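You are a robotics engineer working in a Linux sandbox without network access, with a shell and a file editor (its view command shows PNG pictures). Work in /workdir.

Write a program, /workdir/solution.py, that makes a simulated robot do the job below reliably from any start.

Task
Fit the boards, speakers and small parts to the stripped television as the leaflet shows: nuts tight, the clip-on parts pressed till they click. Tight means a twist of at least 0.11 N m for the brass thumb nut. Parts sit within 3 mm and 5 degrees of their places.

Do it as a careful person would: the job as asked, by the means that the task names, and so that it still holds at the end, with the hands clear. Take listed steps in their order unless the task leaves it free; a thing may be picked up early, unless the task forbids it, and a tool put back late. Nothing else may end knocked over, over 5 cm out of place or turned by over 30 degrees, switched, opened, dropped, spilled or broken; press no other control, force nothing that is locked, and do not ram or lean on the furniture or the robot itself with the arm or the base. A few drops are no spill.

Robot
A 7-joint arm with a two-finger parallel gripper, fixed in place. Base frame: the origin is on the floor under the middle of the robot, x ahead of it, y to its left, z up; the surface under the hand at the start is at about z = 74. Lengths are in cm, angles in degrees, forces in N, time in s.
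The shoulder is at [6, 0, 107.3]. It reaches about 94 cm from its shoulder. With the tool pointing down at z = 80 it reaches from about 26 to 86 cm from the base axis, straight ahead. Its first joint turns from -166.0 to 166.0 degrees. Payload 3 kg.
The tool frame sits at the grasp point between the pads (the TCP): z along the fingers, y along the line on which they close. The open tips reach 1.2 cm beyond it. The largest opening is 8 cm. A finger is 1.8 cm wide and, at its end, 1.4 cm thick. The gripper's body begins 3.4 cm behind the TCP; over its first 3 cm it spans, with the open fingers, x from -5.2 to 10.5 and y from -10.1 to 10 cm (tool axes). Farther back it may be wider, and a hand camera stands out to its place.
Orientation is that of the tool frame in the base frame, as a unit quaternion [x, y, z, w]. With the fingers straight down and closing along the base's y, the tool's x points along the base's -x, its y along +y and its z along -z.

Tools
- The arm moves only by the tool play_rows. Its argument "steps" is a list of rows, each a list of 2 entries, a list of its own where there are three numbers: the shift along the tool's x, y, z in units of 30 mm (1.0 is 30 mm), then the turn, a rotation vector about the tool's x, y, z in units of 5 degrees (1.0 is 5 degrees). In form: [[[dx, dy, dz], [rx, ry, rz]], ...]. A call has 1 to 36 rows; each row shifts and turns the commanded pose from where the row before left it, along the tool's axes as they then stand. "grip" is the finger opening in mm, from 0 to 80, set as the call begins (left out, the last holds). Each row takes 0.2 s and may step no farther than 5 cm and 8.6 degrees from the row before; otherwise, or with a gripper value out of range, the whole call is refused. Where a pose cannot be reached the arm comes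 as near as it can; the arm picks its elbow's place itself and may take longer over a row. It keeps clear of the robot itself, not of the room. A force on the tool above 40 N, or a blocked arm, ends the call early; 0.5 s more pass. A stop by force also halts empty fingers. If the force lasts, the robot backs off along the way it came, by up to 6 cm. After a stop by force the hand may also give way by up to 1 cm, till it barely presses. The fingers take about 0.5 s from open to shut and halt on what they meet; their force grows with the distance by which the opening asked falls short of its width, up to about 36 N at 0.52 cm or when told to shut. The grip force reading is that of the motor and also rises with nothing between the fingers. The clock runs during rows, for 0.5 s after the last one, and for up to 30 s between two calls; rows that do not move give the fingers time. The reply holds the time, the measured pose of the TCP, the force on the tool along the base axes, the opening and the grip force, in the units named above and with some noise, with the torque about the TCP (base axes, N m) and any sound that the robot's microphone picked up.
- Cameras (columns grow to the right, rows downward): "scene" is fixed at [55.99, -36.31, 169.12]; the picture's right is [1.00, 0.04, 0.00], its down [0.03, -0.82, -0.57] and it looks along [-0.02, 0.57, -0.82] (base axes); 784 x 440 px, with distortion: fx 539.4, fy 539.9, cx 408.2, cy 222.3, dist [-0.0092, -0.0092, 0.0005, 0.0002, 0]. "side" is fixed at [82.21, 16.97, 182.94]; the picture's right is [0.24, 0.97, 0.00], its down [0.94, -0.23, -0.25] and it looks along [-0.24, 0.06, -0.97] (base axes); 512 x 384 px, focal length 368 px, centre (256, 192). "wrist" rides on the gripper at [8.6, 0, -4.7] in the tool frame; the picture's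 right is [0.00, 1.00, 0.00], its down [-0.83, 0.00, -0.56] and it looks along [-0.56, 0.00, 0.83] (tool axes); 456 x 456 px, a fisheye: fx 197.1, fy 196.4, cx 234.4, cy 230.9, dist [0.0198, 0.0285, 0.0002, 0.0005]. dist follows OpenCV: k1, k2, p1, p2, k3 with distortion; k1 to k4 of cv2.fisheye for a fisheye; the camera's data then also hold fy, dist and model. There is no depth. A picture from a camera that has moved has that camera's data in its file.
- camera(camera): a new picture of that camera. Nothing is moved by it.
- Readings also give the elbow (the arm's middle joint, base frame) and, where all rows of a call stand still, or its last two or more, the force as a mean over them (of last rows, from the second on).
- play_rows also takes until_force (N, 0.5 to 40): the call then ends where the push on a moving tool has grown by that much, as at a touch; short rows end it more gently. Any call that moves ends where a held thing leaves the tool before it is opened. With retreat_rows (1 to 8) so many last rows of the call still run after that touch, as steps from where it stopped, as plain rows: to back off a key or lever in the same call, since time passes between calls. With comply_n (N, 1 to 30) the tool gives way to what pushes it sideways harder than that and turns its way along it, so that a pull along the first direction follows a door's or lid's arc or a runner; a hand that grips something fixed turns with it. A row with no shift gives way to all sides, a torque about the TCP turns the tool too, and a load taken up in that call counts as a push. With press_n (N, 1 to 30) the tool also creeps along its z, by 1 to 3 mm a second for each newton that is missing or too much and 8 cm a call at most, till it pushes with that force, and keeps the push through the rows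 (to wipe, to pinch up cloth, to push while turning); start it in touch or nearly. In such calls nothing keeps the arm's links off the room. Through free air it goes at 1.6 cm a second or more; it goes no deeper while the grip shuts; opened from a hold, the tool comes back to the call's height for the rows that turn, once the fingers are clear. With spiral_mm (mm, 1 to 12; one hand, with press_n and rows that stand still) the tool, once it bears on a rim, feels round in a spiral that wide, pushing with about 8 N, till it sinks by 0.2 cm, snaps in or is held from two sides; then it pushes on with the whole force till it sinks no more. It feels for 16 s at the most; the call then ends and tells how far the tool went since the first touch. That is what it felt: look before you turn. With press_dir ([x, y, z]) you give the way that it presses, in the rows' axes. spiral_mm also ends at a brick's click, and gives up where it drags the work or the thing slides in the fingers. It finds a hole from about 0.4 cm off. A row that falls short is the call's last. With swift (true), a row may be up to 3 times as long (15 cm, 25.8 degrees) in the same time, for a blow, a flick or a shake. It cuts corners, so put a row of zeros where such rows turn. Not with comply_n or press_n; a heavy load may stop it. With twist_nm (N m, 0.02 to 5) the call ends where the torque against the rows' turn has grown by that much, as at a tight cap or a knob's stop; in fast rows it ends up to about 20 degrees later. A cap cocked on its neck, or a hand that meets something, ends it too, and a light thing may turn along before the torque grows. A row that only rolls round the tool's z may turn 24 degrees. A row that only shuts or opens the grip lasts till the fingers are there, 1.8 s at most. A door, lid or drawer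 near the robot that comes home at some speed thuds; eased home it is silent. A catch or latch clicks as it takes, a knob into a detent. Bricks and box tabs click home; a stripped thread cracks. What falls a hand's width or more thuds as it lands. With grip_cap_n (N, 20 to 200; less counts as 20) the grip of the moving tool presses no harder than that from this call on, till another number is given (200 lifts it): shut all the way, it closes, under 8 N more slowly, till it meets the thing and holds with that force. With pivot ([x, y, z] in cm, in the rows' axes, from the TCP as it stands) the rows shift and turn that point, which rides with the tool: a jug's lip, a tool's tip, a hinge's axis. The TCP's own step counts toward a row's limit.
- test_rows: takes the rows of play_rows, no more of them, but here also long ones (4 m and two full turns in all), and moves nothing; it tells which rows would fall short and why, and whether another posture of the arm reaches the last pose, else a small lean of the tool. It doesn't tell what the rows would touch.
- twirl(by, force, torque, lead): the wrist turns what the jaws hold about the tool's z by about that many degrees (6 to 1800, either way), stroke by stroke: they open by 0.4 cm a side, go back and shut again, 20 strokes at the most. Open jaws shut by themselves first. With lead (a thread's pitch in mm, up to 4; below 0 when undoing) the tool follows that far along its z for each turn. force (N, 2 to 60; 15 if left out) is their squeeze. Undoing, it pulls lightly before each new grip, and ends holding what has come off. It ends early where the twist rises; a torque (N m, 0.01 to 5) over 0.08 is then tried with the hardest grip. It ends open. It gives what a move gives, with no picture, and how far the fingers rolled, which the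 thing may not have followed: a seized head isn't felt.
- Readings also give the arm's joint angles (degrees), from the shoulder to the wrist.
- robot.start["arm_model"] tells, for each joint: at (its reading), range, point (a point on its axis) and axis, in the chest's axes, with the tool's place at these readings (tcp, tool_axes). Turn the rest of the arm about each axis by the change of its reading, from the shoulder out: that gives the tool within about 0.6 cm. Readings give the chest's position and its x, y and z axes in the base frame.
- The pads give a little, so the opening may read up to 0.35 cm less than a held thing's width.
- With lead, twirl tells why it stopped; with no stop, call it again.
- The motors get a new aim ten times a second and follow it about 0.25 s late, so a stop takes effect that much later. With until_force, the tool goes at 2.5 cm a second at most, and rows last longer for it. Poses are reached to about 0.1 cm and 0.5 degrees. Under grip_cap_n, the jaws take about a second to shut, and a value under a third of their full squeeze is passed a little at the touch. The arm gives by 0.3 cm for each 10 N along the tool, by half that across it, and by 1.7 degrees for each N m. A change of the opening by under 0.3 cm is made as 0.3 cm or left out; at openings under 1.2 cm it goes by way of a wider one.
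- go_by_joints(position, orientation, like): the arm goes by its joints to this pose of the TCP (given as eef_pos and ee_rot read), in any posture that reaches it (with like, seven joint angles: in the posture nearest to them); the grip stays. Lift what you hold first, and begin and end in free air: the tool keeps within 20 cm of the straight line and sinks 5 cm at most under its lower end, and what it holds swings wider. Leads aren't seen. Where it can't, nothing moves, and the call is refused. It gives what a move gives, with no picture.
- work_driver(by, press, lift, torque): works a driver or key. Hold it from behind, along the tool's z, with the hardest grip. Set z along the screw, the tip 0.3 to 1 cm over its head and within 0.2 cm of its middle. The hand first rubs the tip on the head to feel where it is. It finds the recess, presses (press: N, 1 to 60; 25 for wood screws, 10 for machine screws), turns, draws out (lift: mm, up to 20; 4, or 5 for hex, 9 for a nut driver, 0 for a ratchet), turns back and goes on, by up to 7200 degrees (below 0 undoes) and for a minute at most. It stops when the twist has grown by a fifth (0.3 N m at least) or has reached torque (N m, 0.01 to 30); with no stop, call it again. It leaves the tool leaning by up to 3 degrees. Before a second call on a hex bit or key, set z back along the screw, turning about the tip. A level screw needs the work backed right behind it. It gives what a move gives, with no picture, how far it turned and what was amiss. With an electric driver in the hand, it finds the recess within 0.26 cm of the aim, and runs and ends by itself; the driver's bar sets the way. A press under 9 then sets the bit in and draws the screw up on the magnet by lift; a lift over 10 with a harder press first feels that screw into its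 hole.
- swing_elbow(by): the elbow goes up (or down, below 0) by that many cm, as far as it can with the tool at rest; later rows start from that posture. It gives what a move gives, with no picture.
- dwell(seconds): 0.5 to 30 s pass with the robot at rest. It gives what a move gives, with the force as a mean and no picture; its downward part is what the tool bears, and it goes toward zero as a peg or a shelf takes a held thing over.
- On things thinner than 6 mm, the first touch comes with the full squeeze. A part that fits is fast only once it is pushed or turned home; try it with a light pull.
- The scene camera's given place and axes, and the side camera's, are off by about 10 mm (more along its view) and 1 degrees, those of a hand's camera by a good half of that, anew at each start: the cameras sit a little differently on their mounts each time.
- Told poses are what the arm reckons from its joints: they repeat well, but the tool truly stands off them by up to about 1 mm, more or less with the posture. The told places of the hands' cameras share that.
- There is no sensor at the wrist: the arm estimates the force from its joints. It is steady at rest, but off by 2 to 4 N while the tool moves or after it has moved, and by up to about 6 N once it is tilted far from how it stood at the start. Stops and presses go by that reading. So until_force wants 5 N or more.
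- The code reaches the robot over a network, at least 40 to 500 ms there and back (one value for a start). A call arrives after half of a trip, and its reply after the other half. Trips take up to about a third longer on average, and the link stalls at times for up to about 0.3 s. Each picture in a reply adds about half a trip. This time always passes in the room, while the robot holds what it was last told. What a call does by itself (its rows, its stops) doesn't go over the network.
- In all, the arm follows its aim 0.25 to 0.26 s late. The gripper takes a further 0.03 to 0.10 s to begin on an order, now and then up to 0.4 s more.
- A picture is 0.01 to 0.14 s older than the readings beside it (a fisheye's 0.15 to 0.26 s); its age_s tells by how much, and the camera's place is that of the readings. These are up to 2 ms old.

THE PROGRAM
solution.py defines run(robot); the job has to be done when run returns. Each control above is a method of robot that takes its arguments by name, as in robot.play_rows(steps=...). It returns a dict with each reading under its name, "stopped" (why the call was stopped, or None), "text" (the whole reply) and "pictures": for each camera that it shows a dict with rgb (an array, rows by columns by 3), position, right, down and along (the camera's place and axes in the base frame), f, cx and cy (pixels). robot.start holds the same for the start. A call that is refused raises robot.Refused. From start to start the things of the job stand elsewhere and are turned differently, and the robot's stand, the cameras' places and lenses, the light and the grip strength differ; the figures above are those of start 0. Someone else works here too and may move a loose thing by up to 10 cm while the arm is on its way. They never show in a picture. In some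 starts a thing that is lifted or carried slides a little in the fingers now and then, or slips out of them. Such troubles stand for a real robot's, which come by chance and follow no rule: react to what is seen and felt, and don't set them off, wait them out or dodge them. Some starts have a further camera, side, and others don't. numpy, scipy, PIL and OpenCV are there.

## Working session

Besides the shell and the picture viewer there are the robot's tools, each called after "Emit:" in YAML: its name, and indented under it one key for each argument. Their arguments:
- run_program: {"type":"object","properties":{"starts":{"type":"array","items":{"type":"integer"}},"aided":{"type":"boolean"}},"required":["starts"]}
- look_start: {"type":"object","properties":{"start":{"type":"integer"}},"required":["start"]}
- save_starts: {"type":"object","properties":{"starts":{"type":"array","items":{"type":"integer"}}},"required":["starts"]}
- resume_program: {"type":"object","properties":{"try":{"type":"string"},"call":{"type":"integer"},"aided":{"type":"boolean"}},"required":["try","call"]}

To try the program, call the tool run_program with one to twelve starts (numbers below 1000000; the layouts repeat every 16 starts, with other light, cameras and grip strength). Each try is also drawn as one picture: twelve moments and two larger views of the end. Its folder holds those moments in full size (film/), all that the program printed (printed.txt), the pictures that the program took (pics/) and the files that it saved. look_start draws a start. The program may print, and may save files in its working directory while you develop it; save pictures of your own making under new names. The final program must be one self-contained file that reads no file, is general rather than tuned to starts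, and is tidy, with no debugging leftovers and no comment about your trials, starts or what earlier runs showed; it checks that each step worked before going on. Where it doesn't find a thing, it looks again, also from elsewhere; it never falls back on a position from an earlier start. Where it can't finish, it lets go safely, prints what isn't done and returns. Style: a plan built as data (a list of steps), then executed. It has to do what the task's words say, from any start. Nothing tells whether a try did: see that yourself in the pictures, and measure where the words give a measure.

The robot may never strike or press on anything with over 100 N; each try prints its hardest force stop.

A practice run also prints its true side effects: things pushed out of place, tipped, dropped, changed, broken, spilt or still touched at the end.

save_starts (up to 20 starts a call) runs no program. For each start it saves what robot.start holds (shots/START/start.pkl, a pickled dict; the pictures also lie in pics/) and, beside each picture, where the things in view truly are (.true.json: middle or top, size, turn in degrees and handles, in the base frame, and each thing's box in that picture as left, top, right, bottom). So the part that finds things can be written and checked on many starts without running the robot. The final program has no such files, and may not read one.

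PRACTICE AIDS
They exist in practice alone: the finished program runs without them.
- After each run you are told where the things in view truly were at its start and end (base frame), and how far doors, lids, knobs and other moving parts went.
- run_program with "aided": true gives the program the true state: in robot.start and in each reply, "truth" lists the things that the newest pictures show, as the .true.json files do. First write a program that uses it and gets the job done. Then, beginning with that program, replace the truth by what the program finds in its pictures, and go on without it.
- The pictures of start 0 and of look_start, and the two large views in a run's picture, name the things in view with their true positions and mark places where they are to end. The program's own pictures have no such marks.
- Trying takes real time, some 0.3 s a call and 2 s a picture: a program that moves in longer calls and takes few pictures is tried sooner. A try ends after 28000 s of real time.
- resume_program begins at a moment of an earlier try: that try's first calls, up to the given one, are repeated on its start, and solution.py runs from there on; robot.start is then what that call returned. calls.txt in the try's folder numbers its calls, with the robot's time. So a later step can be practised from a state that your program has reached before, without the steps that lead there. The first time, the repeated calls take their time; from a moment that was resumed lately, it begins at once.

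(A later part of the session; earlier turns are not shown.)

```bash
cd /workdir/dev; cat m6_eyes.py m7_find.py m8_fit.py e12.py build.py x_rec.py
```

```text
# ---------------------------------------------------------------- getting about and looking

REST = 6   # still rows after which the arm is steady enough for a picture


class Scout:
    """Takes the hand about the bench, clear of what is on it, and finds things."""

    def __init__(self, robot):
        self.arm = Arm(robot)
        self.world = None
        self.held = self.in_hand = None

    @property
    def clutter(self):
        """The height up to which a part may stand where none is known."""
        return self.world.frame[2, 3] + MAT_TOP + 1.8

    def travel(self, goal, rest=REST, **options):
        """Go to a pose, high enough over everything on the way."""
        arm, frame = self.arm, self.world.frame
        relief = self.world.relief(self.held)
        points = bulk(max(arm.opening, options.get("grip", 0) / 10))
        if self.held:
            points = np.vstack([points, apply(self.in_hand, self.held.kind.skin)])

        def needs(*poses):
            """For the poses along a way, their heights and the heights that they need."""
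            way = [T for A, B in zip(poses, poses[1:]) for T in arm.between(A, B, 1.2, 7)]
            heights = np.array([T[2, 3] for T in way])
            return heights, heights + 1.2 - [relief.clearance(apply(T, points), self.clutter) for T in way]

        for _ in range(3):
            start = arm.tool
            front = [shifted(T, frame[:3, 1] * min(-4 - apply(inverse(frame), T[:3, 3])[1], 0)) for T in (start, goal)]
            heights, needed = needs(start, goal)
            way = [start, goal]
            if (needed > heights).any():
                height, detour = needed.max(), needs(start, *front, goal)[1].max()
                if detour < height - 4:
                    way, height = [start, *front, goal], detour
                way = [raised(T, max(height - T[2, 3], 0)) for T in way] + [goal]
            way = [T for before, T in zip([start] + way, way) if max(gap(before, T)) > 0.01] or [goal]
            pace = dict(step=4.5, degrees=8) if self.held else dict(step=9, degrees=20, swift=True)
            if arm.go(*way, eased=True, rest=rest, **pace, **options):
                return arm.lift_elbow()
            if arm.reply["stopped"]:
                break
        raise Trouble(f"the arm did not get where it was sent ({arm.reply['stopped'] or 'out of reach'})")

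    def vantage(self, spot, distance, earlier=(), slants=(45, 33)):
        """A tool pose from which the camera sees a spot, from as new a side as may be."""
        arm, relief, points = self.arm, self.world.relief(self.held), bulk(8)
        outward = heading(spot - arm.shoulder)
        choices = []
        for roll, slant, lean, more in itertools.product(range(90, 361, 30), (*slants, 15, 0, -12), (0, 20, -20), (0, 1.5, 3, 6)):
            axes = downward(outward + roll)
            side = turn(axes[:, 1], -slant) @ Z
            axes = turn(turn(Z, outward) @ Y, -lean) @ axes
            T = pose(spot + side * (distance + more) - axes @ CAMERA, axes)
            if angle(-side, axes @ (-0.56, 0, 0.83)) < 48:
                novelty = min([angle(side, view.eye - spot) for view in earlier] + [70])
                cost = abs(arm.split(T)[6] - arm.split(arm.tool)[6]) / 25 + abs(lean) / 2 + 3 * more - novelty
                choices.append((cost + 12 * (slant not in slants), len(choices), T))
        for _, _, T in sorted(choices):
            if relief.clearance(apply(T, points), self.clutter) > 1.2 and arm.linkage.strain(T) < 0.7:
                return T
        raise Trouble("there is no place to look from")

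    def look_round(self, spot, distance, count, views=(), slants=(45, 33)):
        """Views of a spot from several sides."""
        views = list(views)
        while len(views) < count:
            self.travel(self.vantage(spot, distance, views, slants), grip=80)
            views.append(self.arm.look())
        return views

    def find_chassis(self):
        """The rough pose of the chassis, looked for from the start's place and then round the robot."""
        arm = self.arm
        views = [arm.look()]
        outward = heading(arm.tool[:3, 3] - arm.shoulder)
        for aside in (-35, -70, -105, 35, None):
            score, frame = spot_chassis(views)
            if score > 0.6:
                return frame
            if aside is not None:
                place = arm.shoulder * (1, 1, 0) + turn(Z, outward + aside) @ (45, 0, 108)
                arm.go(pose(place, downward(outward + aside + 180)), rest=REST)
                views.append(arm.look())
        raise Trouble("the television is nowhere to be seen")

    def look_over(self, frame, u, v, height, yaw=0, tilt=(0, 0, 0)):
        """A view from over a point of the chassis's plane toward its back, if the arm gets there."""
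        axes = downward(yaw - 90)
        T = frame @ pose((u, v, height) - axes @ CAMERA, axes @ Rotation.from_rotvec(tilt, degrees=True).as_matrix())
        if self.arm.linkage.strain(T) > 1.5:
            return []
        self.travel(T, grip=80)
        return [self.arm.look()]

    def get_bearings(self):
        """Find the chassis, feel its height and calibrate the camera on it; gives the views that this took."""
        arm = self.arm
        frame = self.find_chassis()
        self.world = World(frame)
        views = self.look_over(frame, 0, -18, 32)
        frame = spot_chassis(views)[1] if views else frame
        self.world = World(frame)
        views += self.look_over(frame, -19, -18, 22) + self.look_over(frame, 0, -18, 22) + self.look_over(frame, 19, -18, 22)
        self.world.find_leaflet(views)
        for place in CALIBRATION_PLACES:
            views += self.look_over(frame, *place)
        over = frame @ pose((11.5, -6.5, TIP + 1.5), downward(-90))
        self.travel(raised(over, 3), rest=0, grip=0)
        arm.go(over, rest=3)
        touched = not arm.go(raised(over, -4), step=0.15, until_force=6)
        frame = raised(frame, arm.tool[2, 3] - TIP - frame[2, 3])
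        arm.go(raised(over, 3))
        arm.mount, frame, misfit = calibrate(views, frame)
        if not touched or misfit > 0.6:
            raise Trouble("the camera could not be calibrated on the chassis")
        self.world = World(frame)
        self.world.find_leaflet(views[:4])
        return views[:4]

    def survey(self, whole=False):
        """Views of the two ends of the bench, or of all of it."""
        frame, views = self.world.frame, []
        for u in (-19, 0, 19) if whole else ():
            views += self.look_over(frame, u, -18, 22)
        for side in (1, -1):
            views += self.look_over(frame, 38 * side, -18, 22)
            views += self.look_round(apply(frame, (36 * side, 7, 0)), 23, 1, slants=(15, 0))
        return views


# the camera's place over the chassis, and the turn and tilt of the tool
CALIBRATION_PLACES = [(0, -4, 20, -80), (0, -12, 20, 0, (25, 0, 0)), (0, -12, 20, 0, (-25, 0, 0)),
                      (0, -8, 20, 0, (0, 25, 0)), (0, -4, 20, 80), (-11, -7, 12), (11, -7, 12)]
# ---------------------------------------------------------------- keeping track of the parts

class Finder(Scout):
    """Knows where the loose parts lie, and looks for them again when they are not there."""

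    def __init__(self, robot):
        super().__init__(robot)
        self.views = []   # the latest close views

    def take_stock(self, kinds, views):
        """Enter a part for each of a list of kinds, where the views suggest that it lies."""
        world = self.world
        for kind in sorted(dict.fromkeys(kinds), key=lambda kind: -kind.solid.radius):
            count = kinds.count(kind)
            seen = [s.T for s in world.search(kind, views, count + 6) if self.within_reach(s.centre)]
            world.parts += [Part(kind, T) for T in (seen + [None] * count)[:count]]

    def within_reach(self, spot):
        return np.linalg.norm((spot - self.arm.shoulder)[:2]) < 95

    def look_at(self, part, count=3, views=()):
        return self.look_round(part.centre, 9.5 + 1.1 * part.kind.solid.radius, count, views)

    def inspect(self, part):
        """Look closely where a part is thought to be; whether it is there. Its pose is then exact."""
        self.views = []
        for count in (3, 4, 5):
            self.views = self.look_at(part, count, self.views)
            best, score, margin = self.world.identify(part, self.views)
            log("identify", part.kind.name, f"{score:.2f}/{best.share:.2f}/{margin:.2f}", err(part.kind, best.T))  #dev
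            if score < 0.35 or best.share < 0.15:
                return False
            part.T = best.T
            if margin > 0.05 and score > 0.45 and best.share > 0.22:
                break
        return score > 0.45 and best.share > 0.22

    def leads(self, part):
        """Poses at which a part may be, from ever wider searches."""
        world, kind = self.world, part.kind
        if part.T is not None:
            last = part.centre
            yield part.T
            wider = self.views + self.look_round(last, 22, 2, slants=(33, 15))
            yield from [s.T for s in world.search(kind, wider, 6, [part], last, 14) if s.share > 0.1][:2]
        views = self.survey(whole=True)
        yield from [s.T for s in world.search(kind, views, 10, [part]) if self.within_reach(s.centre)][:4]

    def locate(self, part):
        """Find a part and its exact pose."""
        for T in self.leads(part):
            part.T = T
            if self.inspect(part):
                return self.refine_neighbours(part)
        part.T = None
        raise Trouble(f"the {part.kind.name} is nowhere to be found")

    def refine_neighbours(self, part):
        """Use the close views of a part for the poses of the loose parts round it."""
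        for other in self.world.parts:
            if other is not part and other.T is not None and not other.fitted:
                if other.kind.solid.distance(apply(inverse(other.T), [part.centre]))[0] < part.kind.solid.radius + 4.5:
                    best, score, _ = self.world.identify(other, self.views)
                    if score > 0.45 and best.share > 0.15:
                        other.T = best.T
# ---------------------------------------------------------------- taking and fitting parts

STANDOFF = 3   # from here the hand comes at a part along its fingers
TOUCH = 6      # the least force that tells of a touch


class Fitter(Finder):
    """Takes parts, turns them upright where need be, and fits them."""

    def creep(self, goal, way):
        """Come to a pose along a way in short moves, each of which steers out what the joints' friction has left."""
        return all(self.arm.go(shifted(goal, -way * left)) for left in (0.6, 0.3, 0))

    def pick(self, part, way):
        """Take a part with the grip of a way; False if it was not as expected, with the hand empty and clear."""
        arm, world, solid, grip = self.arm, self.world, part.kind.solid, way.grip
        self.travel(way.start @ grip.G @ pose(-STANDOFF * Z), grip=round(10 * grip.opening, 1))
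        seen = fit([arm.look()], solid, way.start, world.scene(part), np.array([0.05, 0.05, 0.03, 0.3, 0.3, 1]),
                   about=pose(part.centre))
        log("pick", desc(way), f"share {seen.share:.2f} moved", (apply(seen.T, solid.centre) - part.centre).round(2))  #dev
        if seen.share < 0.15:
            return False
        goal, back = seen.T @ grip.G, arm.tool
        for left in (1.8, 0.7, 0):
            if not arm.go(goal @ pose(-left * Z), step=0.3, until_force=TOUCH + 2):
                log("blocked", gap(arm.tool, goal)[0], arm.force)  #dev
                if gap(arm.tool, goal)[0] > 0.25:
                    arm.go(back)
                    return False
        arm.grip(0)
        log("shut", arm.opening, "for", round(grip.pinch.width, 2), six(inverse(goal) @ arm.tool), arm.reply["finger_force"])  #dev
        if not -0.45 < arm.opening - grip.pinch.width < 0.15:
            arm.grip(grip.opening)
            arm.go(back)
            return False
        off = inverse(arm.tool) @ goal
        self.held, self.in_hand = part, pose(off[:3, 3] * (1, 0, 1)) @ inverse(grip.G)
        if not arm.go(raised(arm.tool, 2.5), step=0.7):
            raise Trouble(f"the {part.kind.name} did not come up")
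        return True

    def hover(self, step, goal):
        """Bring the held part over its goal and look; gives the tool's pose for the goal, and the free way down."""
        arm, world, part = self.arm, self.world, self.held
        lift = 1.3 - min(world.relief(part).clearance(apply(goal, part.kind.skin)), 0)
        self.travel(raised(goal, lift) @ inverse(self.in_hand))
        view, before = arm.look(), world.chassis
        scene = world.scene(part)
        held = fit([view], part.kind.solid, arm.tool @ self.in_hand, scene, np.array([0.03, 0.05, 0.04, 0.5, 1.5, 0.5]),
                   about=arm.tool)
        wide = fit([view], part.kind.solid, arm.tool @ self.in_hand, scene, np.array([0.15, 0.05, 0.4, 0.5, 8, 0.5]), (10, 5, 2, 2), about=arm.tool)  #dev
        log("hover", f"held {held.share:.2f}", six(inverse(arm.tool) @ held.T @ inverse(self.in_hand)), f"wide {wide.share:.2f}", six(inverse(arm.tool) @ wide.T @ inverse(self.in_hand))[[0, 2, 4]], err(part.kind, held.T))  #dev
        if wide.share > 1.3 * held.share: held = wide  #dev
        part.T = held.T
        world.follow_chassis([view])
        self.in_hand = inverse(arm.tool) @ held.T
        return world.chassis @ inverse(before) @ goal @ inverse(self.in_hand), lift - 1.3

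    def let_go(self, grip):
        """Open the fingers and draw them back."""
        arm, part = self.arm, self.held
        part.T, self.held = arm.tool @ self.in_hand, None
        arm.grip(grip.opening)
        log("open", arm.force, arm.sounds)  #dev
        arm.go(arm.tool @ pose(-STANDOFF * Z), step=0.8)

    def set_down(self, way):
        """Put the held part down on the mat."""
        arm = self.arm
        goal = way.goal @ inverse(self.in_hand)
        self.travel(raised(goal, 1.3), rest=2)
        arm.go(raised(goal, -0.5), step=0.15, until_force=TOUCH)
        log("set down", round(arm.tool[2, 3] - goal[2, 3], 2), arm.force)  #dev
        self.let_go(way.grip)

    def seat(self, step, way):
        """Put the held part in its place and make it fast."""
        arm, part = self.arm, self.held
        goal, rise = self.hover(step, way.goal)
        arm.sounds.clear()
        self.creep(raised(goal, rise + 0.3), -Z)
        log("over", (arm.tool[:3, 3] - goal[:3, 3]).round(2), round(rise, 2))  #dev
        arm.go(raised(goal, -0.3), step=0.12, until_force=TOUCH)
        log("down", (arm.tool[:3, 3] - goal[:3, 3]).round(2), said(arm))  #dev
        if step.kind is NUT:
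            return self.screw(step, goal, way)
        if arm.tool[2, 3] - goal[2, 3] > 0.2:
            arm.press(9, spiral_mm=3)
            log("spiral", (arm.tool[:3, 3] - goal[:3, 3]).round(2), said(arm))  #dev
        for force in step.forces:
            if "snap" not in arm.sounds:
                arm.press(force)
                log("press", force, (arm.tool[:3, 3] - goal[:3, 3]).round(2), said(arm))  #dev
        arm.play([STILL] * 2)  #dev
        log("rest", (arm.tool[:3, 3] - goal[:3, 3]).round(2), said(arm))  #dev
        self.let_go(way.grip)
        if len(step.forces) > 1 and (arm.sounds or ["none"])[-1] != "snap":
            self.thumb(part)

    def thumb(self, part):
        """Press a part home with the shut fingers."""
        arm, solid = self.arm, part.kind.solid
        top = pose(apply(part.T, Z * solid.top(np.zeros(3))) + TIP * Z, downward(heading(arm.tool[:3, 0])))
        arm.go(raised(top, 2))
        arm.grip(0)
        self.creep(raised(top, 0.4), -Z)
        arm.go(raised(top, -1), step=0.12, until_force=TOUCH)
        for force in (12, 20, 28, 34):
            arm.press(force)
            log("thumb", force, (arm.tool[:3, 3] - top[:3, 3]).round(2), said(arm))  #dev
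            if arm.sounds[-1:] == ["snap"]:
                break
        arm.go(raised(arm.tool, STANDOFF), step=0.8)

    def check(self, part, seat):
        views = self.look_round(apply(seat, part.kind.solid.centre), 9.5 + 1.1 * part.kind.solid.radius, 2)
        part.fitted = True
        before = self.world.chassis
        self.world.follow_chassis(views)
        seat = self.world.chassis @ inverse(before) @ seat
        seen = fit(views, part.kind.solid, seat, self.world.scene(part), np.array([0.2] * 3 + [4] * 3), (6, 3, 2))
        log("check", f"{seen.share:.2f}", six(inverse(seat) @ min(part.kind.twins(seen.T), key=lambda T: gap(T, seat)[1])), err(part.kind, seen.T), self.arm.sounds)  #dev
        part.T = seen.T

    def carry_out(self, step):
        world, seat = self.world, self.world.chassis @ pose(step.place)
        loose = [p for p in world.parts if p.kind is step.kind and not p.fitted]
        part = min(loose, key=lambda p: math.inf if p.T is None else angle(p.T[:3, 2], Z) + np.linalg.norm(p.centre - seat[:3, 3]) / 10)
        for _ in range(6):
            self.locate(part)
            planner = Planner(world, self.arm.linkage, part)
            direct = planner.to_seat(seat, 25)
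            way = direct or planner.to_bench(seat[:3, 3])
            if way is None:
                raise Trouble(f"there is no way to take the {part.kind.name}")
            try:
                if self.pick(part, way):
                    if direct:
                        self.seat(step, way)
                        return self.check(part, world.chassis @ pose(step.place))
                    self.set_down(way)
            except Trouble as trouble:
                log("trouble", trouble, self.arm.opening)  #dev
                if self.arm.opening > 0.2 or not self.held:
                    raise
                part.T, self.held = raised(self.arm.tool @ self.in_hand, -2.5), None
        raise Trouble(f"the {part.kind.name} could not be fitted")


# ---------------------------------------------------------------- the plan

Step = collections.namedtuple("Step", "kind place forces")
PLAN = (
    [Step(SPACER, (x, y, 0), ()) for x, y in STUDS]
    + [Step(MAIN_BOARD, (10, 1.4, 1.2), (8,))]
    + [Step(NUT, (x, y, 1.36), ()) for x, y in STUDS]
    + [Step(SOCKET_PLATE, (18.6, 1.4, 0), (10, 15, 20, 25, 30)), Step(HEAT_SINK, (9.2, 2.2, 1.47), (10, 15, 20, 25, 30)),
       Step(INLET, (-17, -5.5, 0), (10, 15, 20, 25, 30)), Step(SUPPLY_BOARD, (-12.8, 2.2, 0.92), (10, 15, 20, 25, 30)),
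       Step(TIMING_BOARD, (-2, 5.2, 0.4), (10, 15)), Step(SHIELD, (-2, 5.2, 0), (10, 15, 20, 25, 30)),
       Step(SPEAKER, (-12, -10.4, 0), (10, 15, 20, 25, 30)), Step(SPEAKER, (12, -10.4, 0), (10, 15, 20, 25, 30)),
       Step(SADDLE, (-7, -5.8, 0), (10, 15, 20, 25, 30)), Step(SADDLE, (-0.5, -4, 0), (10, 15, 20, 25, 30)),
       Step(KEY_BLOCK, (0, -10.6, 0), (10, 15, 20, 25, 30))])
import os
def screw(self,step,goal,way):
    arm=self.arm; k=sum(p.fitted and p.kind is NUT for p in self.world.parts); stud=(goal@self.in_hand)[:3,3]
    def show(n,look=False):
        y=''
        if look:
            arm.look(); t=min([t for t in REC.truth if 'nut' in t['name']] or [dict(centre=[0,0,0],yaw=0)],key=lambda t:np.linalg.norm(stud-t['centre'])); y=(t['centre'][2],t['yaw'])
        log(n,(arm.tool[:3,3]-stud).round(2),'q7',arm.reply['joint angles'][6],'hd',round(heading(arm.tool[:3,0])),'Mz',arm.reply['moment'][2],said(arm),y)
    def back(height):
        arm.grip(2.25); arm.roll(-190-arm.reply['joint angles'][6])
        arm.go(pose(stud+height*Z,downward(heading(arm.tool[:3,0])))); show('back')
    show('start',True)
    arm.roll(100-arm.reply['joint angles'][6],pace=12,press_n=6); show('first',True)
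    for n in range(11):
        back(2.0)
        arm.grip(1.38 if k==1 else 0)
        free=arm.roll(100-arm.reply['joint angles'][6],sink=.08,**({} if k==2 else dict(twist_nm=.1 if k==3 else .15))); show('stroke',n==0 or n>5)
        if not free and n>4: break
    back(2.0); arm.grip(0); show('shut',True)
    for tw in (.1,.15,.2):
        arm.roll(30,pace=1.5,twist_nm=tw); show(f'slow{tw}',True)
    arm.grip(2.25); show('open')
    if k==0: arm.read(arm.robot.twirl(by=30,lead=.7,torque=.16)); show('twirl',True)
    self.let_go(way.grip)
Fitter.screw=screw
def run(robot):
    R=Recorder(robot); S=R.S=Fitter(R); print(os.getcwd())
    which=range(9) if robot.start['eef_pos'][1]<30 or robot.start['arm_model'] is None else range(9,20)
    x=[t for t in robot.start['truth'] if 'main board' in t['name']]
    nuts=not x or x[0]['centre'][1]<0 or abs(x[0]['centre'][0]-87.8)<.3
    which=[0,1,2,3,4,5,6,7,8,10] if nuts else [0,1,9,11,12,13,14,15,16,17,18,19]
    V=S.get_bearings()+S.survey(); S.take_stock([s.kind for s in PLAN],V)
    for i in which:
        step=PLAN[i]; R.tag=i; log('==',i,step.kind.name,round(time.time()-R.t0))
        try: S.carry_out(step)
        except Exception as e:
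            log('FAIL',repr(e) if isinstance(e,Trouble) else traceback.format_exc())
            if S.held: S.held=None; S.arm.grip(8)
            S.arm.go(raised(S.arm.tool,5))
        R.save()
    S.look_over(S.world.frame,0,-12,22); R.save(); print(R.times,round(time.time()-R.t0))
"build.py [extra dev files...]: modules + extras -> solution.py"
import sys,glob
files=sorted(glob.glob('/workdir/dev/m[0-9]*_*.py')); dev=len(sys.argv)>1
if dev: files+=['/workdir/dev/x_rec.py']+['/workdir/dev/'+a for a in sys.argv[1:]]
src='\n'.join(open(f).read().strip('\n')+'\n\n' for f in files).rstrip('\n')+'\n'
if not dev: src=''.join(l for l in src.splitlines(True) if not l.rstrip().endswith('#dev'))
compile(src,'solution.py','exec'); open('/workdir/solution.py','w').write(src); print(len(src.splitlines()),'lines')
import pickle, time, traceback, re
np.set_printoptions(precision=2,suppress=True,linewidth=200)
REC=None
class Recorder:
    "development only: keeps picture data and truth"
    def __init__(s,robot):
        global REC; REC=s
        s.r=robot; s.start=robot.start; s.Refused=robot.Refused; s.pics=[]; s.truth=[]; s.tag=''; s.last=robot.start; s.times={}; s.n=0; s.t0=time.time(); s.states=[]; s.S=None; s.replies=[]
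    def __getattr__(s,name):
        f=getattr(s.r,name)
        def call(**kw):
            t=time.time(); s.n+=1; d=f(**kw); a=s.times.setdefault(name,[0,0]); a[0]+=1; a[1]+=time.time()-t
            if isinstance(d,str): return d
            if 'eef_pos' in d: s.last=d; s.replies.append((s.n,name,{k:v for k,v in kw.items() if k!='steps'},len(kw.get('steps',())),d['text']))
            if name=='camera':
                p={k:v for k,v in d['pictures'][kw['camera']].items() if k!='rgb'}; s.truth=d.get('truth') or []; S=s.S
                st=S and S.world and dict(parts=[(q.kind.name,q.T,q.fitted) for q in S.world.parts],frame=S.world.chassis,held=S.held and S.world.parts.index(S.held),in_hand=S.in_hand)
                s.pics.append(dict(n=s.n,tag=s.tag,pic=p,pos=s.last['eef_pos'],rot=s.last['ee_rot'],w=s.last['gripper_width'],t=s.last['t'],truth=d.get('truth'),state=st))
            return d
        return call
    def save(s):
        S=s.S; W=S.world
        pickle.dump(dict(pics=s.pics,replies=s.replies,TV=W.frame,mount=S.arm.mount,leaf=W.fixed[2][1],parts=[(q.kind.name,q.T,q.fitted) for q in W.parts]),open('log.pkl','wb'))
def log(*a):
    with open('dev.txt','a') as f: print(f"{REC.n:4d} {REC.last['t']:5.0f}",*a,file=f)
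def six(D): return np.r_[D[:3,3].round(2),Rotation.from_matrix(D[:3,:3]).as_rotvec(degrees=True).round(1)]
def said(arm):
    r=arm.reply; std={'stopped','text','t','eef_pos','ee_rot','contact_force','moment','gripper_width','finger_force','joint angles','elbow','chest position','chest axes','pictures','truth'}
    return f"F{arm.force.round(0)} w{arm.opening} {r['stopped'] or ''} {({k:v for k,v in r.items() if k not in std} or '')}"
def desc(way):
    g=way.grip; A=way.start@g.G
    return f"ax{'XYZ'[g.pinch.axis.argmax()]} o{g.opening:.1f} G{g.G[:3,3].round(1)} sl{angle(g.G[:3,2],-Z):.0f} tilt{angle(A[:3,2],-Z):.0f} c{way.cost:.2f}"
def err(kind,T):
    c=apply(T,kind.solid.centre); key={'thumb nut':'nut','cable saddle':'saddle','key block':'key','socket plate':'plate'}.get(kind.name,kind.name)
    tr=[t for t in REC.truth if key in t['name']]
    if not tr: return f"t{angle(T[:3,2],Z):.0f}"
    t=min(tr,key=lambda t:np.linalg.norm(c-t['centre'])); return f"t{angle(T[:3,2],Z):.0f}/{t['tilt']} e{(c-t['centre']).round(1)}"
```

```bash
cd /workdir/dev; cat m1b_stuff.py m2_solid.py m2b_models.py m2c_parts.py
```

```text
# ---------------------------------------------------------------- colours

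# stuff: usual colour where it faces up, spread of its log brightness and of its hue, whether it mirrors
LOOKS = {
    "mat": ((75, 110, 98), 0.22, 0.035, False), "table": ((107, 133, 156), 0.25, 0.04, False),
    "steel": ((152, 159, 165), 0.27, 0.035, False), "metal": ((135, 137, 135), 0.3, 0.04, True),
    "black": ((13, 14, 15), 0.38, 0.06, False), "charcoal": ((49, 51, 51), 0.25, 0.04, False),
    "grey": ((78, 82, 84), 0.22, 0.04, False), "white": ((185, 187, 177), 0.25, 0.04, False),
    "brass": ((172, 143, 62), 0.38, 0.06, True), "yellow": ((160, 128, 38), 0.3, 0.06, False),
    "orange": ((155, 115, 38), 0.25, 0.06, False), "red": ((78, 46, 47), 0.27, 0.05, False),
    "green": ((74, 104, 74), 0.23, 0.05, False), "blue": ((44, 72, 116), 0.23, 0.06, False),
    "tan": ((147, 131, 85), 0.22, 0.045, False), "wood": ((125, 108, 72), 0.35, 0.06, False),
    "hole": ((35, 38, 35), 0.5, 0.12, False), "label": ((170, 177, 184), 0.4, 0.04, False),
    "paper": ((200, 198, 178), 0.35, 0.05, False), "unknown": ((90, 90, 90), 0.8, 0.3, False),
}
STUFFS = list(LOOKS)
UNKNOWN = STUFFS.index("unknown")
COLOURS, BRIGHTNESS_SPREAD, HUE_SPREAD, MIRRORS = (np.array(column) for column in zip(*LOOKS.values()))
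PLAIN = ~MIRRORS & (BRIGHTNESS_SPREAD < 0.39)


def log_colour(rgb):
    return np.log(np.asarray(rgb, np.float32) + 10)


def shades(colours):
    """Log colours as brightness and as hue, which is a complex number."""
    r, g, b = np.moveaxis(colours, -1, 0)
    return (r + g + b) / 3, (r - b) * 0.707 + (2 * g - r - b) * 0.408j


def likeness(shade, usual, spread, tint):
    """Log likelihood of shades about a usual one, whose hue may be stronger or paler; a stray one gets 0."""
    strength = abs(usual[1]) + 1e-6
    off = (shade[1] - usual[1]) * (np.conj(usual[1]) + 1e-6) / strength
    along = tint + 0.2 * strength
    misfit = ((shade[0] - usual[0]) / spread) ** 2 + (off.real / along) ** 2 + (off.imag / tint) ** 2
    return np.maximum(-misfit / 2 - np.log(spread * tint * along), 0)


def looks_like(shade, stuff, flank):
    """The likeness to stuffs that face up or, darker, aside."""
    brightness, hue = (a[stuff] for a in shades(log_colour(COLOURS)))
    spread, tint = (a.astype(np.float32)[stuff] for a in (BRIGHTNESS_SPREAD, HUE_SPREAD))
    flank = np.asarray(flank, np.float32)
    return likeness(shade, (brightness - 0.4 * flank, hue), spread + 0.08 * flank, tint + 0.025 * flank)
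# ---------------------------------------------------------------- solid models

def box(stuff, xs, ys, zs):
    return stuff, np.array([xs, ys, zs], float).T, -1


def block(stuff, x, y, length, width, zs):
    return box(stuff, (x - length / 2, x + length / 2), (y - width / 2, y + width / 2), zs)


def post(stuff, x, y, diameter, zs):
    return stuff, block(stuff, x, y, diameter, diameter, zs)[1], 2


def boss(stuff, x, z, diameter, ys):
    return stuff, np.array([(x - diameter / 2, x + diameter / 2), ys, (z - diameter / 2, z + diameter / 2)]).T, 1


class Solid:
    """A union of boxes and cylinders, each of one stuff."""

    def __init__(self, pieces):
        self.pieces = pieces
        self.stuff = np.array([STUFFS.index(p[0]) for p in pieces])
        ends = np.array([p[1] for p in pieces])
        self.mid, self.half = ends.mean(1), abs(ends[:, 1] - ends[:, 0]) / 2
        self.axis = np.array([p[2] for p in pieces])
        self.round = (self.axis[:, None] >= 0) & (self.axis[:, None] != np.arange(3))
        self.low, self.high = (self.mid - self.half).min(0), (self.mid + self.half).max(0)
        self.centre, self.radius = (self.low + self.high) / 2, np.linalg.norm(self.high - self.low) / 2

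    def cast(self, eye, rays):
        """Depth, stuff and surface normal where each ray first meets the solid."""
        depth, stuff, normal = np.full(len(rays), np.inf), np.full(len(rays), -1), np.zeros(rays.shape)
        rays = np.where(abs(rays) < 1e-9, 1e-9, rays)
        offsets = self.mid - eye
        near = (offsets ** 2).sum(1)[:, None] - (offsets @ rays.T) ** 2 <= (self.half ** 2).sum(1)[:, None]
        for k in np.flatnonzero(near.any(1)):
            some = np.flatnonzero(near[k])
            start, way, curved = -offsets[k] / self.half[k], rays[some] / self.half[k], self.round[k]
            middle, spread = -start / way, 1 / abs(way)
            if curved.any():
                a, b = (way[:, curved] ** 2).sum(1), way[:, curved] @ start[curved]
                root = b * b - a * ((start[curved] ** 2).sum() - 1)
                middle[:, curved] = (-b / a)[:, None]
                spread[:, curved] = (np.sign(root) * np.sqrt(abs(root)) / a)[:, None]
            enter = (middle - spread).max(1)
            hit = (enter < (middle + spread).min(1)) & (enter > 0) & (enter < depth[some])
            face = (middle - spread).argmax(1)[hit]
            spot = start + way[hit] * enter[hit, None]
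            facing = np.where(curved[face][:, None], curved, np.eye(3)[face])
            depth[some[hit]], stuff[some[hit]], normal[some[hit]] = enter[hit], self.stuff[k], unit(spot * facing)
        return depth, stuff, normal

    def distance(self, points):
        """Signed distance of each point from the solid."""
        q = abs(points[:, None] - self.mid)
        radial = np.sqrt((q * q * self.round).sum(-1, keepdims=True))
        q = np.where(self.round, radial, q) - self.half
        outside = np.sqrt((np.maximum(q, 0) ** 2 / (1 + self.round)).sum(-1))
        return (outside + np.minimum(q.max(-1), 0)).min(1)

    def top(self, points):
        """Height of the solid's upper side over each point's x and y; -inf beside it."""
        over = (abs(points[..., None, :2] - self.mid[:, :2]) <= self.half[:, :2]).all(-1)
        return np.where(over, self.mid[:, 2] + self.half[:, 2], -np.inf).max(-1)

    def edges(self, eye, spacing):
        """Points along the edges and outlines that face the eye, their directions and pieces."""
        found = []
        for k, (mid, half, axis) in enumerate(zip(self.mid, self.half, self.axis)):
            seen = (eye - mid) / half
            lines = []
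            if axis < 0:
                for a in range(3):
                    b, c = (a + 1) % 3, (a + 2) % 3
                    for sb, sc in itertools.product((-1, 1), repeat=2):
                        if max(sb * seen[b], sc * seen[c]) > 1:
                            lines.append((a, sb * np.eye(3)[b] + sc * np.eye(3)[c]))
            else:
                b, c = np.eye(3)[(axis + 1) % 3], np.eye(3)[(axis + 2) % 3]
                t = np.linspace(0, 2 * np.pi, max(10, int(6.3 * (half @ b) / spacing)), endpoint=False)[:, None]
                ring = np.cos(t) * b + np.sin(t) * c
                for side in (-1, 1):
                    shown = (ring @ seen > 1) | (side * seen[axis] > 1)
                    found.append((k, ring[shown] + side * np.eye(3)[axis], (np.cos(t) * c - np.sin(t) * b)[shown]))
                far = math.hypot(seen @ b, seen @ c)
                for side in (-1, 1) if far > 1 else ():
                    at = math.atan2(seen @ c, seen @ b) + side * math.acos(1 / far)
                    lines.append((axis, math.cos(at) * b + math.sin(at) * c))
            for a, base in lines:
                count = int(2 * half[a] / spacing + 0.3)
                steps = (np.arange(count)[:, None] * 2 + 1) / max(count, 1) - 1
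                found.append((k, base + steps * np.eye(3)[a], np.tile(np.eye(3)[a], (count, 1))))
        piece = np.concatenate([np.full(len(f[1]), f[0]) for f in found])
        points = self.mid[piece] + self.half[piece] * np.concatenate([f[1] for f in found])
        return points, np.concatenate([f[2] for f in found]), piece


def cast_scene(scene, eye, rays):
    """Depth, stuff, normal and index of the thing met, for a list of (solid, pose)."""
    depth, normal = np.full(len(rays), np.inf), np.zeros(rays.shape)
    stuff, thing = np.full((2, len(rays)), -1)
    for index, (solid, T) in enumerate(scene):
        offset = apply(T, solid.centre) - eye
        some = np.flatnonzero(offset @ offset - (rays @ offset) ** 2 <= solid.radius ** 2)
        if len(some):
            d, s, n = solid.cast(apply(inverse(T), eye), rays[some] @ T[:3, :3])
            first = d < depth[some]
            some = some[first]
            depth[some], stuff[some], normal[some], thing[some] = d[first], s[first], n[first] @ T[:3, :3].T, index
    return depth, stuff, normal, thing


class Bundle:
    """A fixed grid of rays from one eye that remembers where they met each posed solid."""

    def __init__(self, eye, rays):
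        self.eye, self.shape, self.rays, self.known = eye, rays.shape[:2], rays.reshape(-1, 3), {}

    def cast(self, scene):
        """Depth, stuff and whether the surface faces aside, for each ray."""
        count = len(self.rays)
        depth, stuff, flank = np.full(count, np.inf), np.full(count, UNKNOWN), np.ones(count, bool)
        if len(self.known) > 3 * len(scene):
            self.known.clear()
        for solid, T in scene:
            key = solid.mid.tobytes(), T.tobytes()
                away, made_of, normal, _ = cast_scene([(solid, T)], self.eye, self.rays)
                met = np.flatnonzero(made_of >= 0)
                self.known[key] = met, away[met], made_of[met], normal[met, 2] < 0.5
            met, away, made_of, aside = self.known[key]
            first = away < depth[met]
            depth[met[first]], stuff[met[first]], flank[met[first]] = away[first], made_of[first], aside[first]
        return [a.reshape(self.shape) for a in (depth, stuff, flank)]


def hand_in_view(opening):
    """What the hand hides from its camera, a little oversize, in the tool's frame."""
    pieces = [box("unknown", (-3, 3), (-10.5, 10.5), (-10, -3.3))]
    for side in (-1, 1):
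        y = side * opening / 2
        pieces += [box("unknown", (-0.98, 0.98), (y - side * 0.03, y + side * 1.1), (-1.1, 0.95)),
                   box("unknown", (-1.15, 1.15), (y + side * 0.1, y + side * 2.7), (-3.4, -0.6))]
    return Solid(pieces)


# ---------------------------------------------------------------- fitting models to edges

def in_picture(view, pixels):
    return (np.linalg.norm(pixels - view.c, axis=-1) < 226) & (abs(pixels - 227.5) < 222).all(-1)


class Marks:
    """Where the edges of a posed solid are found in one view, within `reach` pixels of the model's."""

    def __init__(self, view, solid, T, others, reach, spacing=2.5):
        self.view = view
        eye = apply(inverse(T), view.eye)
        distance = max(solid.distance(eye[None])[0], 4) + 1
        points, ways, piece = solid.edges(eye, spacing * distance / view.f[0])
        world = apply(T, points)
        pixels = view.project(world)
        along = view.project(world + 0.01 * ways @ T[:3, :3].T) - pixels
        span = np.linalg.norm(world - view.eye, axis=1)
        keep = in_picture(view, pixels) & (np.linalg.norm(along, axis=1) > 0.003 * view.f[0] / span)
        points, piece, pixels, along, span = (a[keep] for a in (points, piece, pixels, unit(along), span))
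        across = along[:, ::-1] * (1, -1)
        scene = [(solid, T), (hand_in_view(view.opening), view.tool)] + others
        offsets = np.array([-2.6, -0.8, -0.03, 0.03, 0.8, 2.6])[:, None, None]
        met = cast_scene(scene, view.eye, view.rays(pixels + across * offsets).reshape(-1, 3))
        depth, stuff, normal, thing = (a.reshape(6, len(pixels), *a.shape[1:]) for a in met)
        stuff = np.where(stuff < 0, UNKNOWN, stuff)
        keep = (abs(depth[2:4] - span) < 0.012 * span).any(0) & (depth[2:4].min(0) > 0.988 * span) & (thing != 1).all(0)
        crease = ((normal[1] * normal[4]).sum(1) < 0.5) & (stuff == stuff[0]).all(0) & (thing == 0).all(0)
        keep &= (stuff[1] != stuff[4]) | (thing[1] != thing[4]) | crease
        self.points, self.piece, pixels, along, self.across = (a[keep] for a in (points, piece, pixels, along, across))
        self.search(pixels, along, stuff[1, keep], stuff[4, keep], reach)

    def search(self, pixels, along, before, after, reach):
        steps = np.arange(-reach - 1, reach + 1.01, 0.5)
        spots = pixels[:, None] + self.across[:, None] * steps[:, None]
        image = self.view.rgb.astype(np.float32)
        colour = sum(sample(image, spots + along[:, None] * s) for s in (-1, 0, 1)) / 3
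        slope = (colour[:, 2:] - colour[:, :-2]) / (colour.mean((1, 2), keepdims=True) * 0.6 + 30)
        expected = np.log(COLOURS[after] / COLOURS[before])
        known = (np.linalg.norm(expected, axis=1) > 0.5) & PLAIN[before] & PLAIN[after]
        signed = (slope * unit(COLOURS[after] - COLOURS[before])[:, None]).sum(-1)
        strength = np.where(known[:, None], np.maximum(signed, 0), np.linalg.norm(slope, axis=-1))
        left, middle, right = strength[:, :-2], strength[:, 1:-1], strength[:, 2:]
        offsets = steps[2:-2]
        merit = (middle >= left) * (middle > right) * np.sqrt(middle) * np.exp(-0.6 * (offsets / reach) ** 2)
        best = np.arange(len(pixels)), merit.argmax(1)
        peak = np.where(merit[best] > 0, middle[best], 0)
        fine = (left[best] - right[best]) / np.minimum(left[best] + right[best] - 2 * middle[best], -1e-6) / 4
        self.pixels, self.offset = pixels, offsets[best[1]] + np.clip(fine, -0.25, 0.25)
        self.target = (pixels * self.across).sum(1) + self.offset
        self.weight = np.clip((peak - 0.04) / 0.2, 0, 1) * np.where(known, 1, 0.6)

    def errors(self, T):
        return (self.view.project(apply(T, self.points)) * self.across).sum(1) - self.target


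def adjust(errors, weights, x, spread, tolerance):
    """Robust least squares for x, held toward zero by `spread`; gives x and its covariance."""
    e = errors(x)
    J = np.stack([(errors(x + d) - e) / d.sum() for d in np.diag(spread * 1e-3)], 1) * spread
    start = x = x / spread
    for _ in range(8):
        now = e + J @ (x - start)
        w = 4 * weights / (1 + (now / tolerance) ** 2) ** 2
        H = J.T @ (J * w[:, None]) + np.eye(len(x))
        x = x - np.linalg.solve(H, J.T @ (w * now) + x)
    return x * spread, np.linalg.inv(H) * np.outer(spread, spread)


class Fit:
    """A pose fitted to edges, with how many edge points were sought and how many were found in their places."""

    def __init__(self, T, found, sought):
        self.T, self.found, self.sought, self.share = T, found, sought + 10, found / (sought + 10)


def fit(views, solid, T, others, spread, reaches=(4, 2, 2), about=None):
    """Refine a pose by the edges in some views.

    `spread` says how far it may shift along and turn about (degrees) the axes of `about`, by default its middle.
    """
    spread = np.concatenate([spread[:3], np.radians(spread[3:])])
    about, x = T @ pose(solid.centre) if about is None else about, np.zeros(6)

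    def posed(x):
        return about @ twist(x) @ inverse(about) @ T

    def errors(x):
        return np.concatenate([m.errors(posed(x)) for m in marks])

    for reach in reaches:
        marks = [Marks(view, solid, posed(x), others, reach) for view in views]
        weights = np.concatenate([m.weight for m in marks])
        x = adjust(errors, weights, x, spread, reach / 3.3)[0]
    return Fit(posed(x), weights @ np.exp(-(errors(x) / 0.8) ** 2), len(weights))
# ---------------------------------------------------------------- the chassis and the bench

BOTH = (-1, 1)


def corners(x, y, dx, dy):
    return [(x + a * dx, y + b * dy) for b in (1, -1) for a in BOTH]


def pocket(stuff, x, y, length, width, height, walled=0.67, wall=0.25):
    """Four low walls with open corners round a place for a part of the given size."""
    length, width = length + 0.08, width + 0.08
    return ([block(stuff, x, y + s * (width + wall) / 2, length * walled, wall, (0, height)) for s in BOTH]
            + [block(stuff, x + s * (length + wall) / 2, y, wall, width * walled, (0, height)) for s in BOTH])


STUDS = corners(10, 1.4, 6, 4)
CHASSIS = Solid(
    [block("steel", 0, -0.03, 41.2, 24.66, (-0.3, 0)), block("black", 0, -0.03, 41.4, 24.7, (-1.6, -0.3)),
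     block("orange", 17.22, 10.33, 3.35, 1.73, (-0.1, 0.02)), block("label", 10.5, -6.4, 6.2, 2.7, (-0.1, 0.02)),
     box("green", (-12.63, 12.63), (9.74, 10.9), (-0.1, 0.03)), box("charcoal", (-13.3, 13.3), (10.9, 13.5), (-0.1, 0.05))]
    + pocket("black", 0, -10.6, 4.2, 1.6, 0.65) + pocket("black", -17, -5.5, 2.8, 1.8, 0.65)
    + pocket("metal", -7, -5.8, 2.2, 1.2, 0.4) + pocket("metal", -0.5, -4, 2.2, 1.2, 0.4)
    + pocket("metal", -2, 5.2, 7, 4.8, 0.5, walled=0.52)
    + [block("metal", -2 + s * 2.2, 5.2, 0.8, 2.4, (0, 0.4)) for s in BOTH]
    + [post("metal", -2 + s * 2.2, 5.2, 0.26, (0.4, 0.9)) for s in BOTH]
    + [post("metal", x, y, 0.36, (0, 1.9)) for x, y in STUDS]
    + [post("metal", 12 * a + 3.85 * b, -10.4, 0.36, (0, 1.65)) for a in BOTH for b in BOTH]
    + [post("white", x, y, d, zs) for x, y in corners(-12.8, 2.2, 4.8, 3.6)
       for d, zs in ((0.9, (0, 0.92)), (0.3, (0.92, 1.65)))]
    + [block("black", 18.6, 1.4 + s * 5.68, 0.97, 0.28, (0, 1.73)) for s in BOTH]
    + [block("black", x, y, 0.23, 0.92, (0, 1.73)) for x, y in corners(18.6, 1.4, 0.37, 5.36)])
TABLE_TOP, MAT_TOP = -2.43, -1.63
BENCH = Solid(
    [box("table", (-85, 67), (-24.15, 50), (-5, TABLE_TOP)), box("wood", (-85, 67), (-24.6, -24.15), (-5, TABLE_TOP)),
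     block("grey", 0, -21.2, 40, 1.2, (-2.5, TABLE_TOP + 0.01))]
    + [block(stuff, *outline, zs) for outline in ((0, -3.6, 90, 34), (58.4, 19, 17.2, 34.6))
       for stuff, zs in (("mat", (MAT_TOP - 0.05, MAT_TOP)), ("wood", (TABLE_TOP, MAT_TOP - 0.05)))]
    + [block("wood", x, 6.6, 0.8, 7.8, (MAT_TOP, MAT_TOP + 1)) for x in (-37.6, -32.4, 31.9, 37.1)]
    + [block("wood", x, -3.4, 0.6, 3, (MAT_TOP, MAT_TOP + 1)) for x in (-40.9, -39.1)]
    + [block("wood", x, -12.05, 0.5, 7, (MAT_TOP, MAT_TOP + 0.9)) for x in (41.05, 42.1)]
    + [box("unknown", (x - 1.5, x + 1.5), (y, 34), (MAT_TOP, -0.9)) for x, y in ((52.5, 8), (58.3, 6.7), (63.8, 4))])
```

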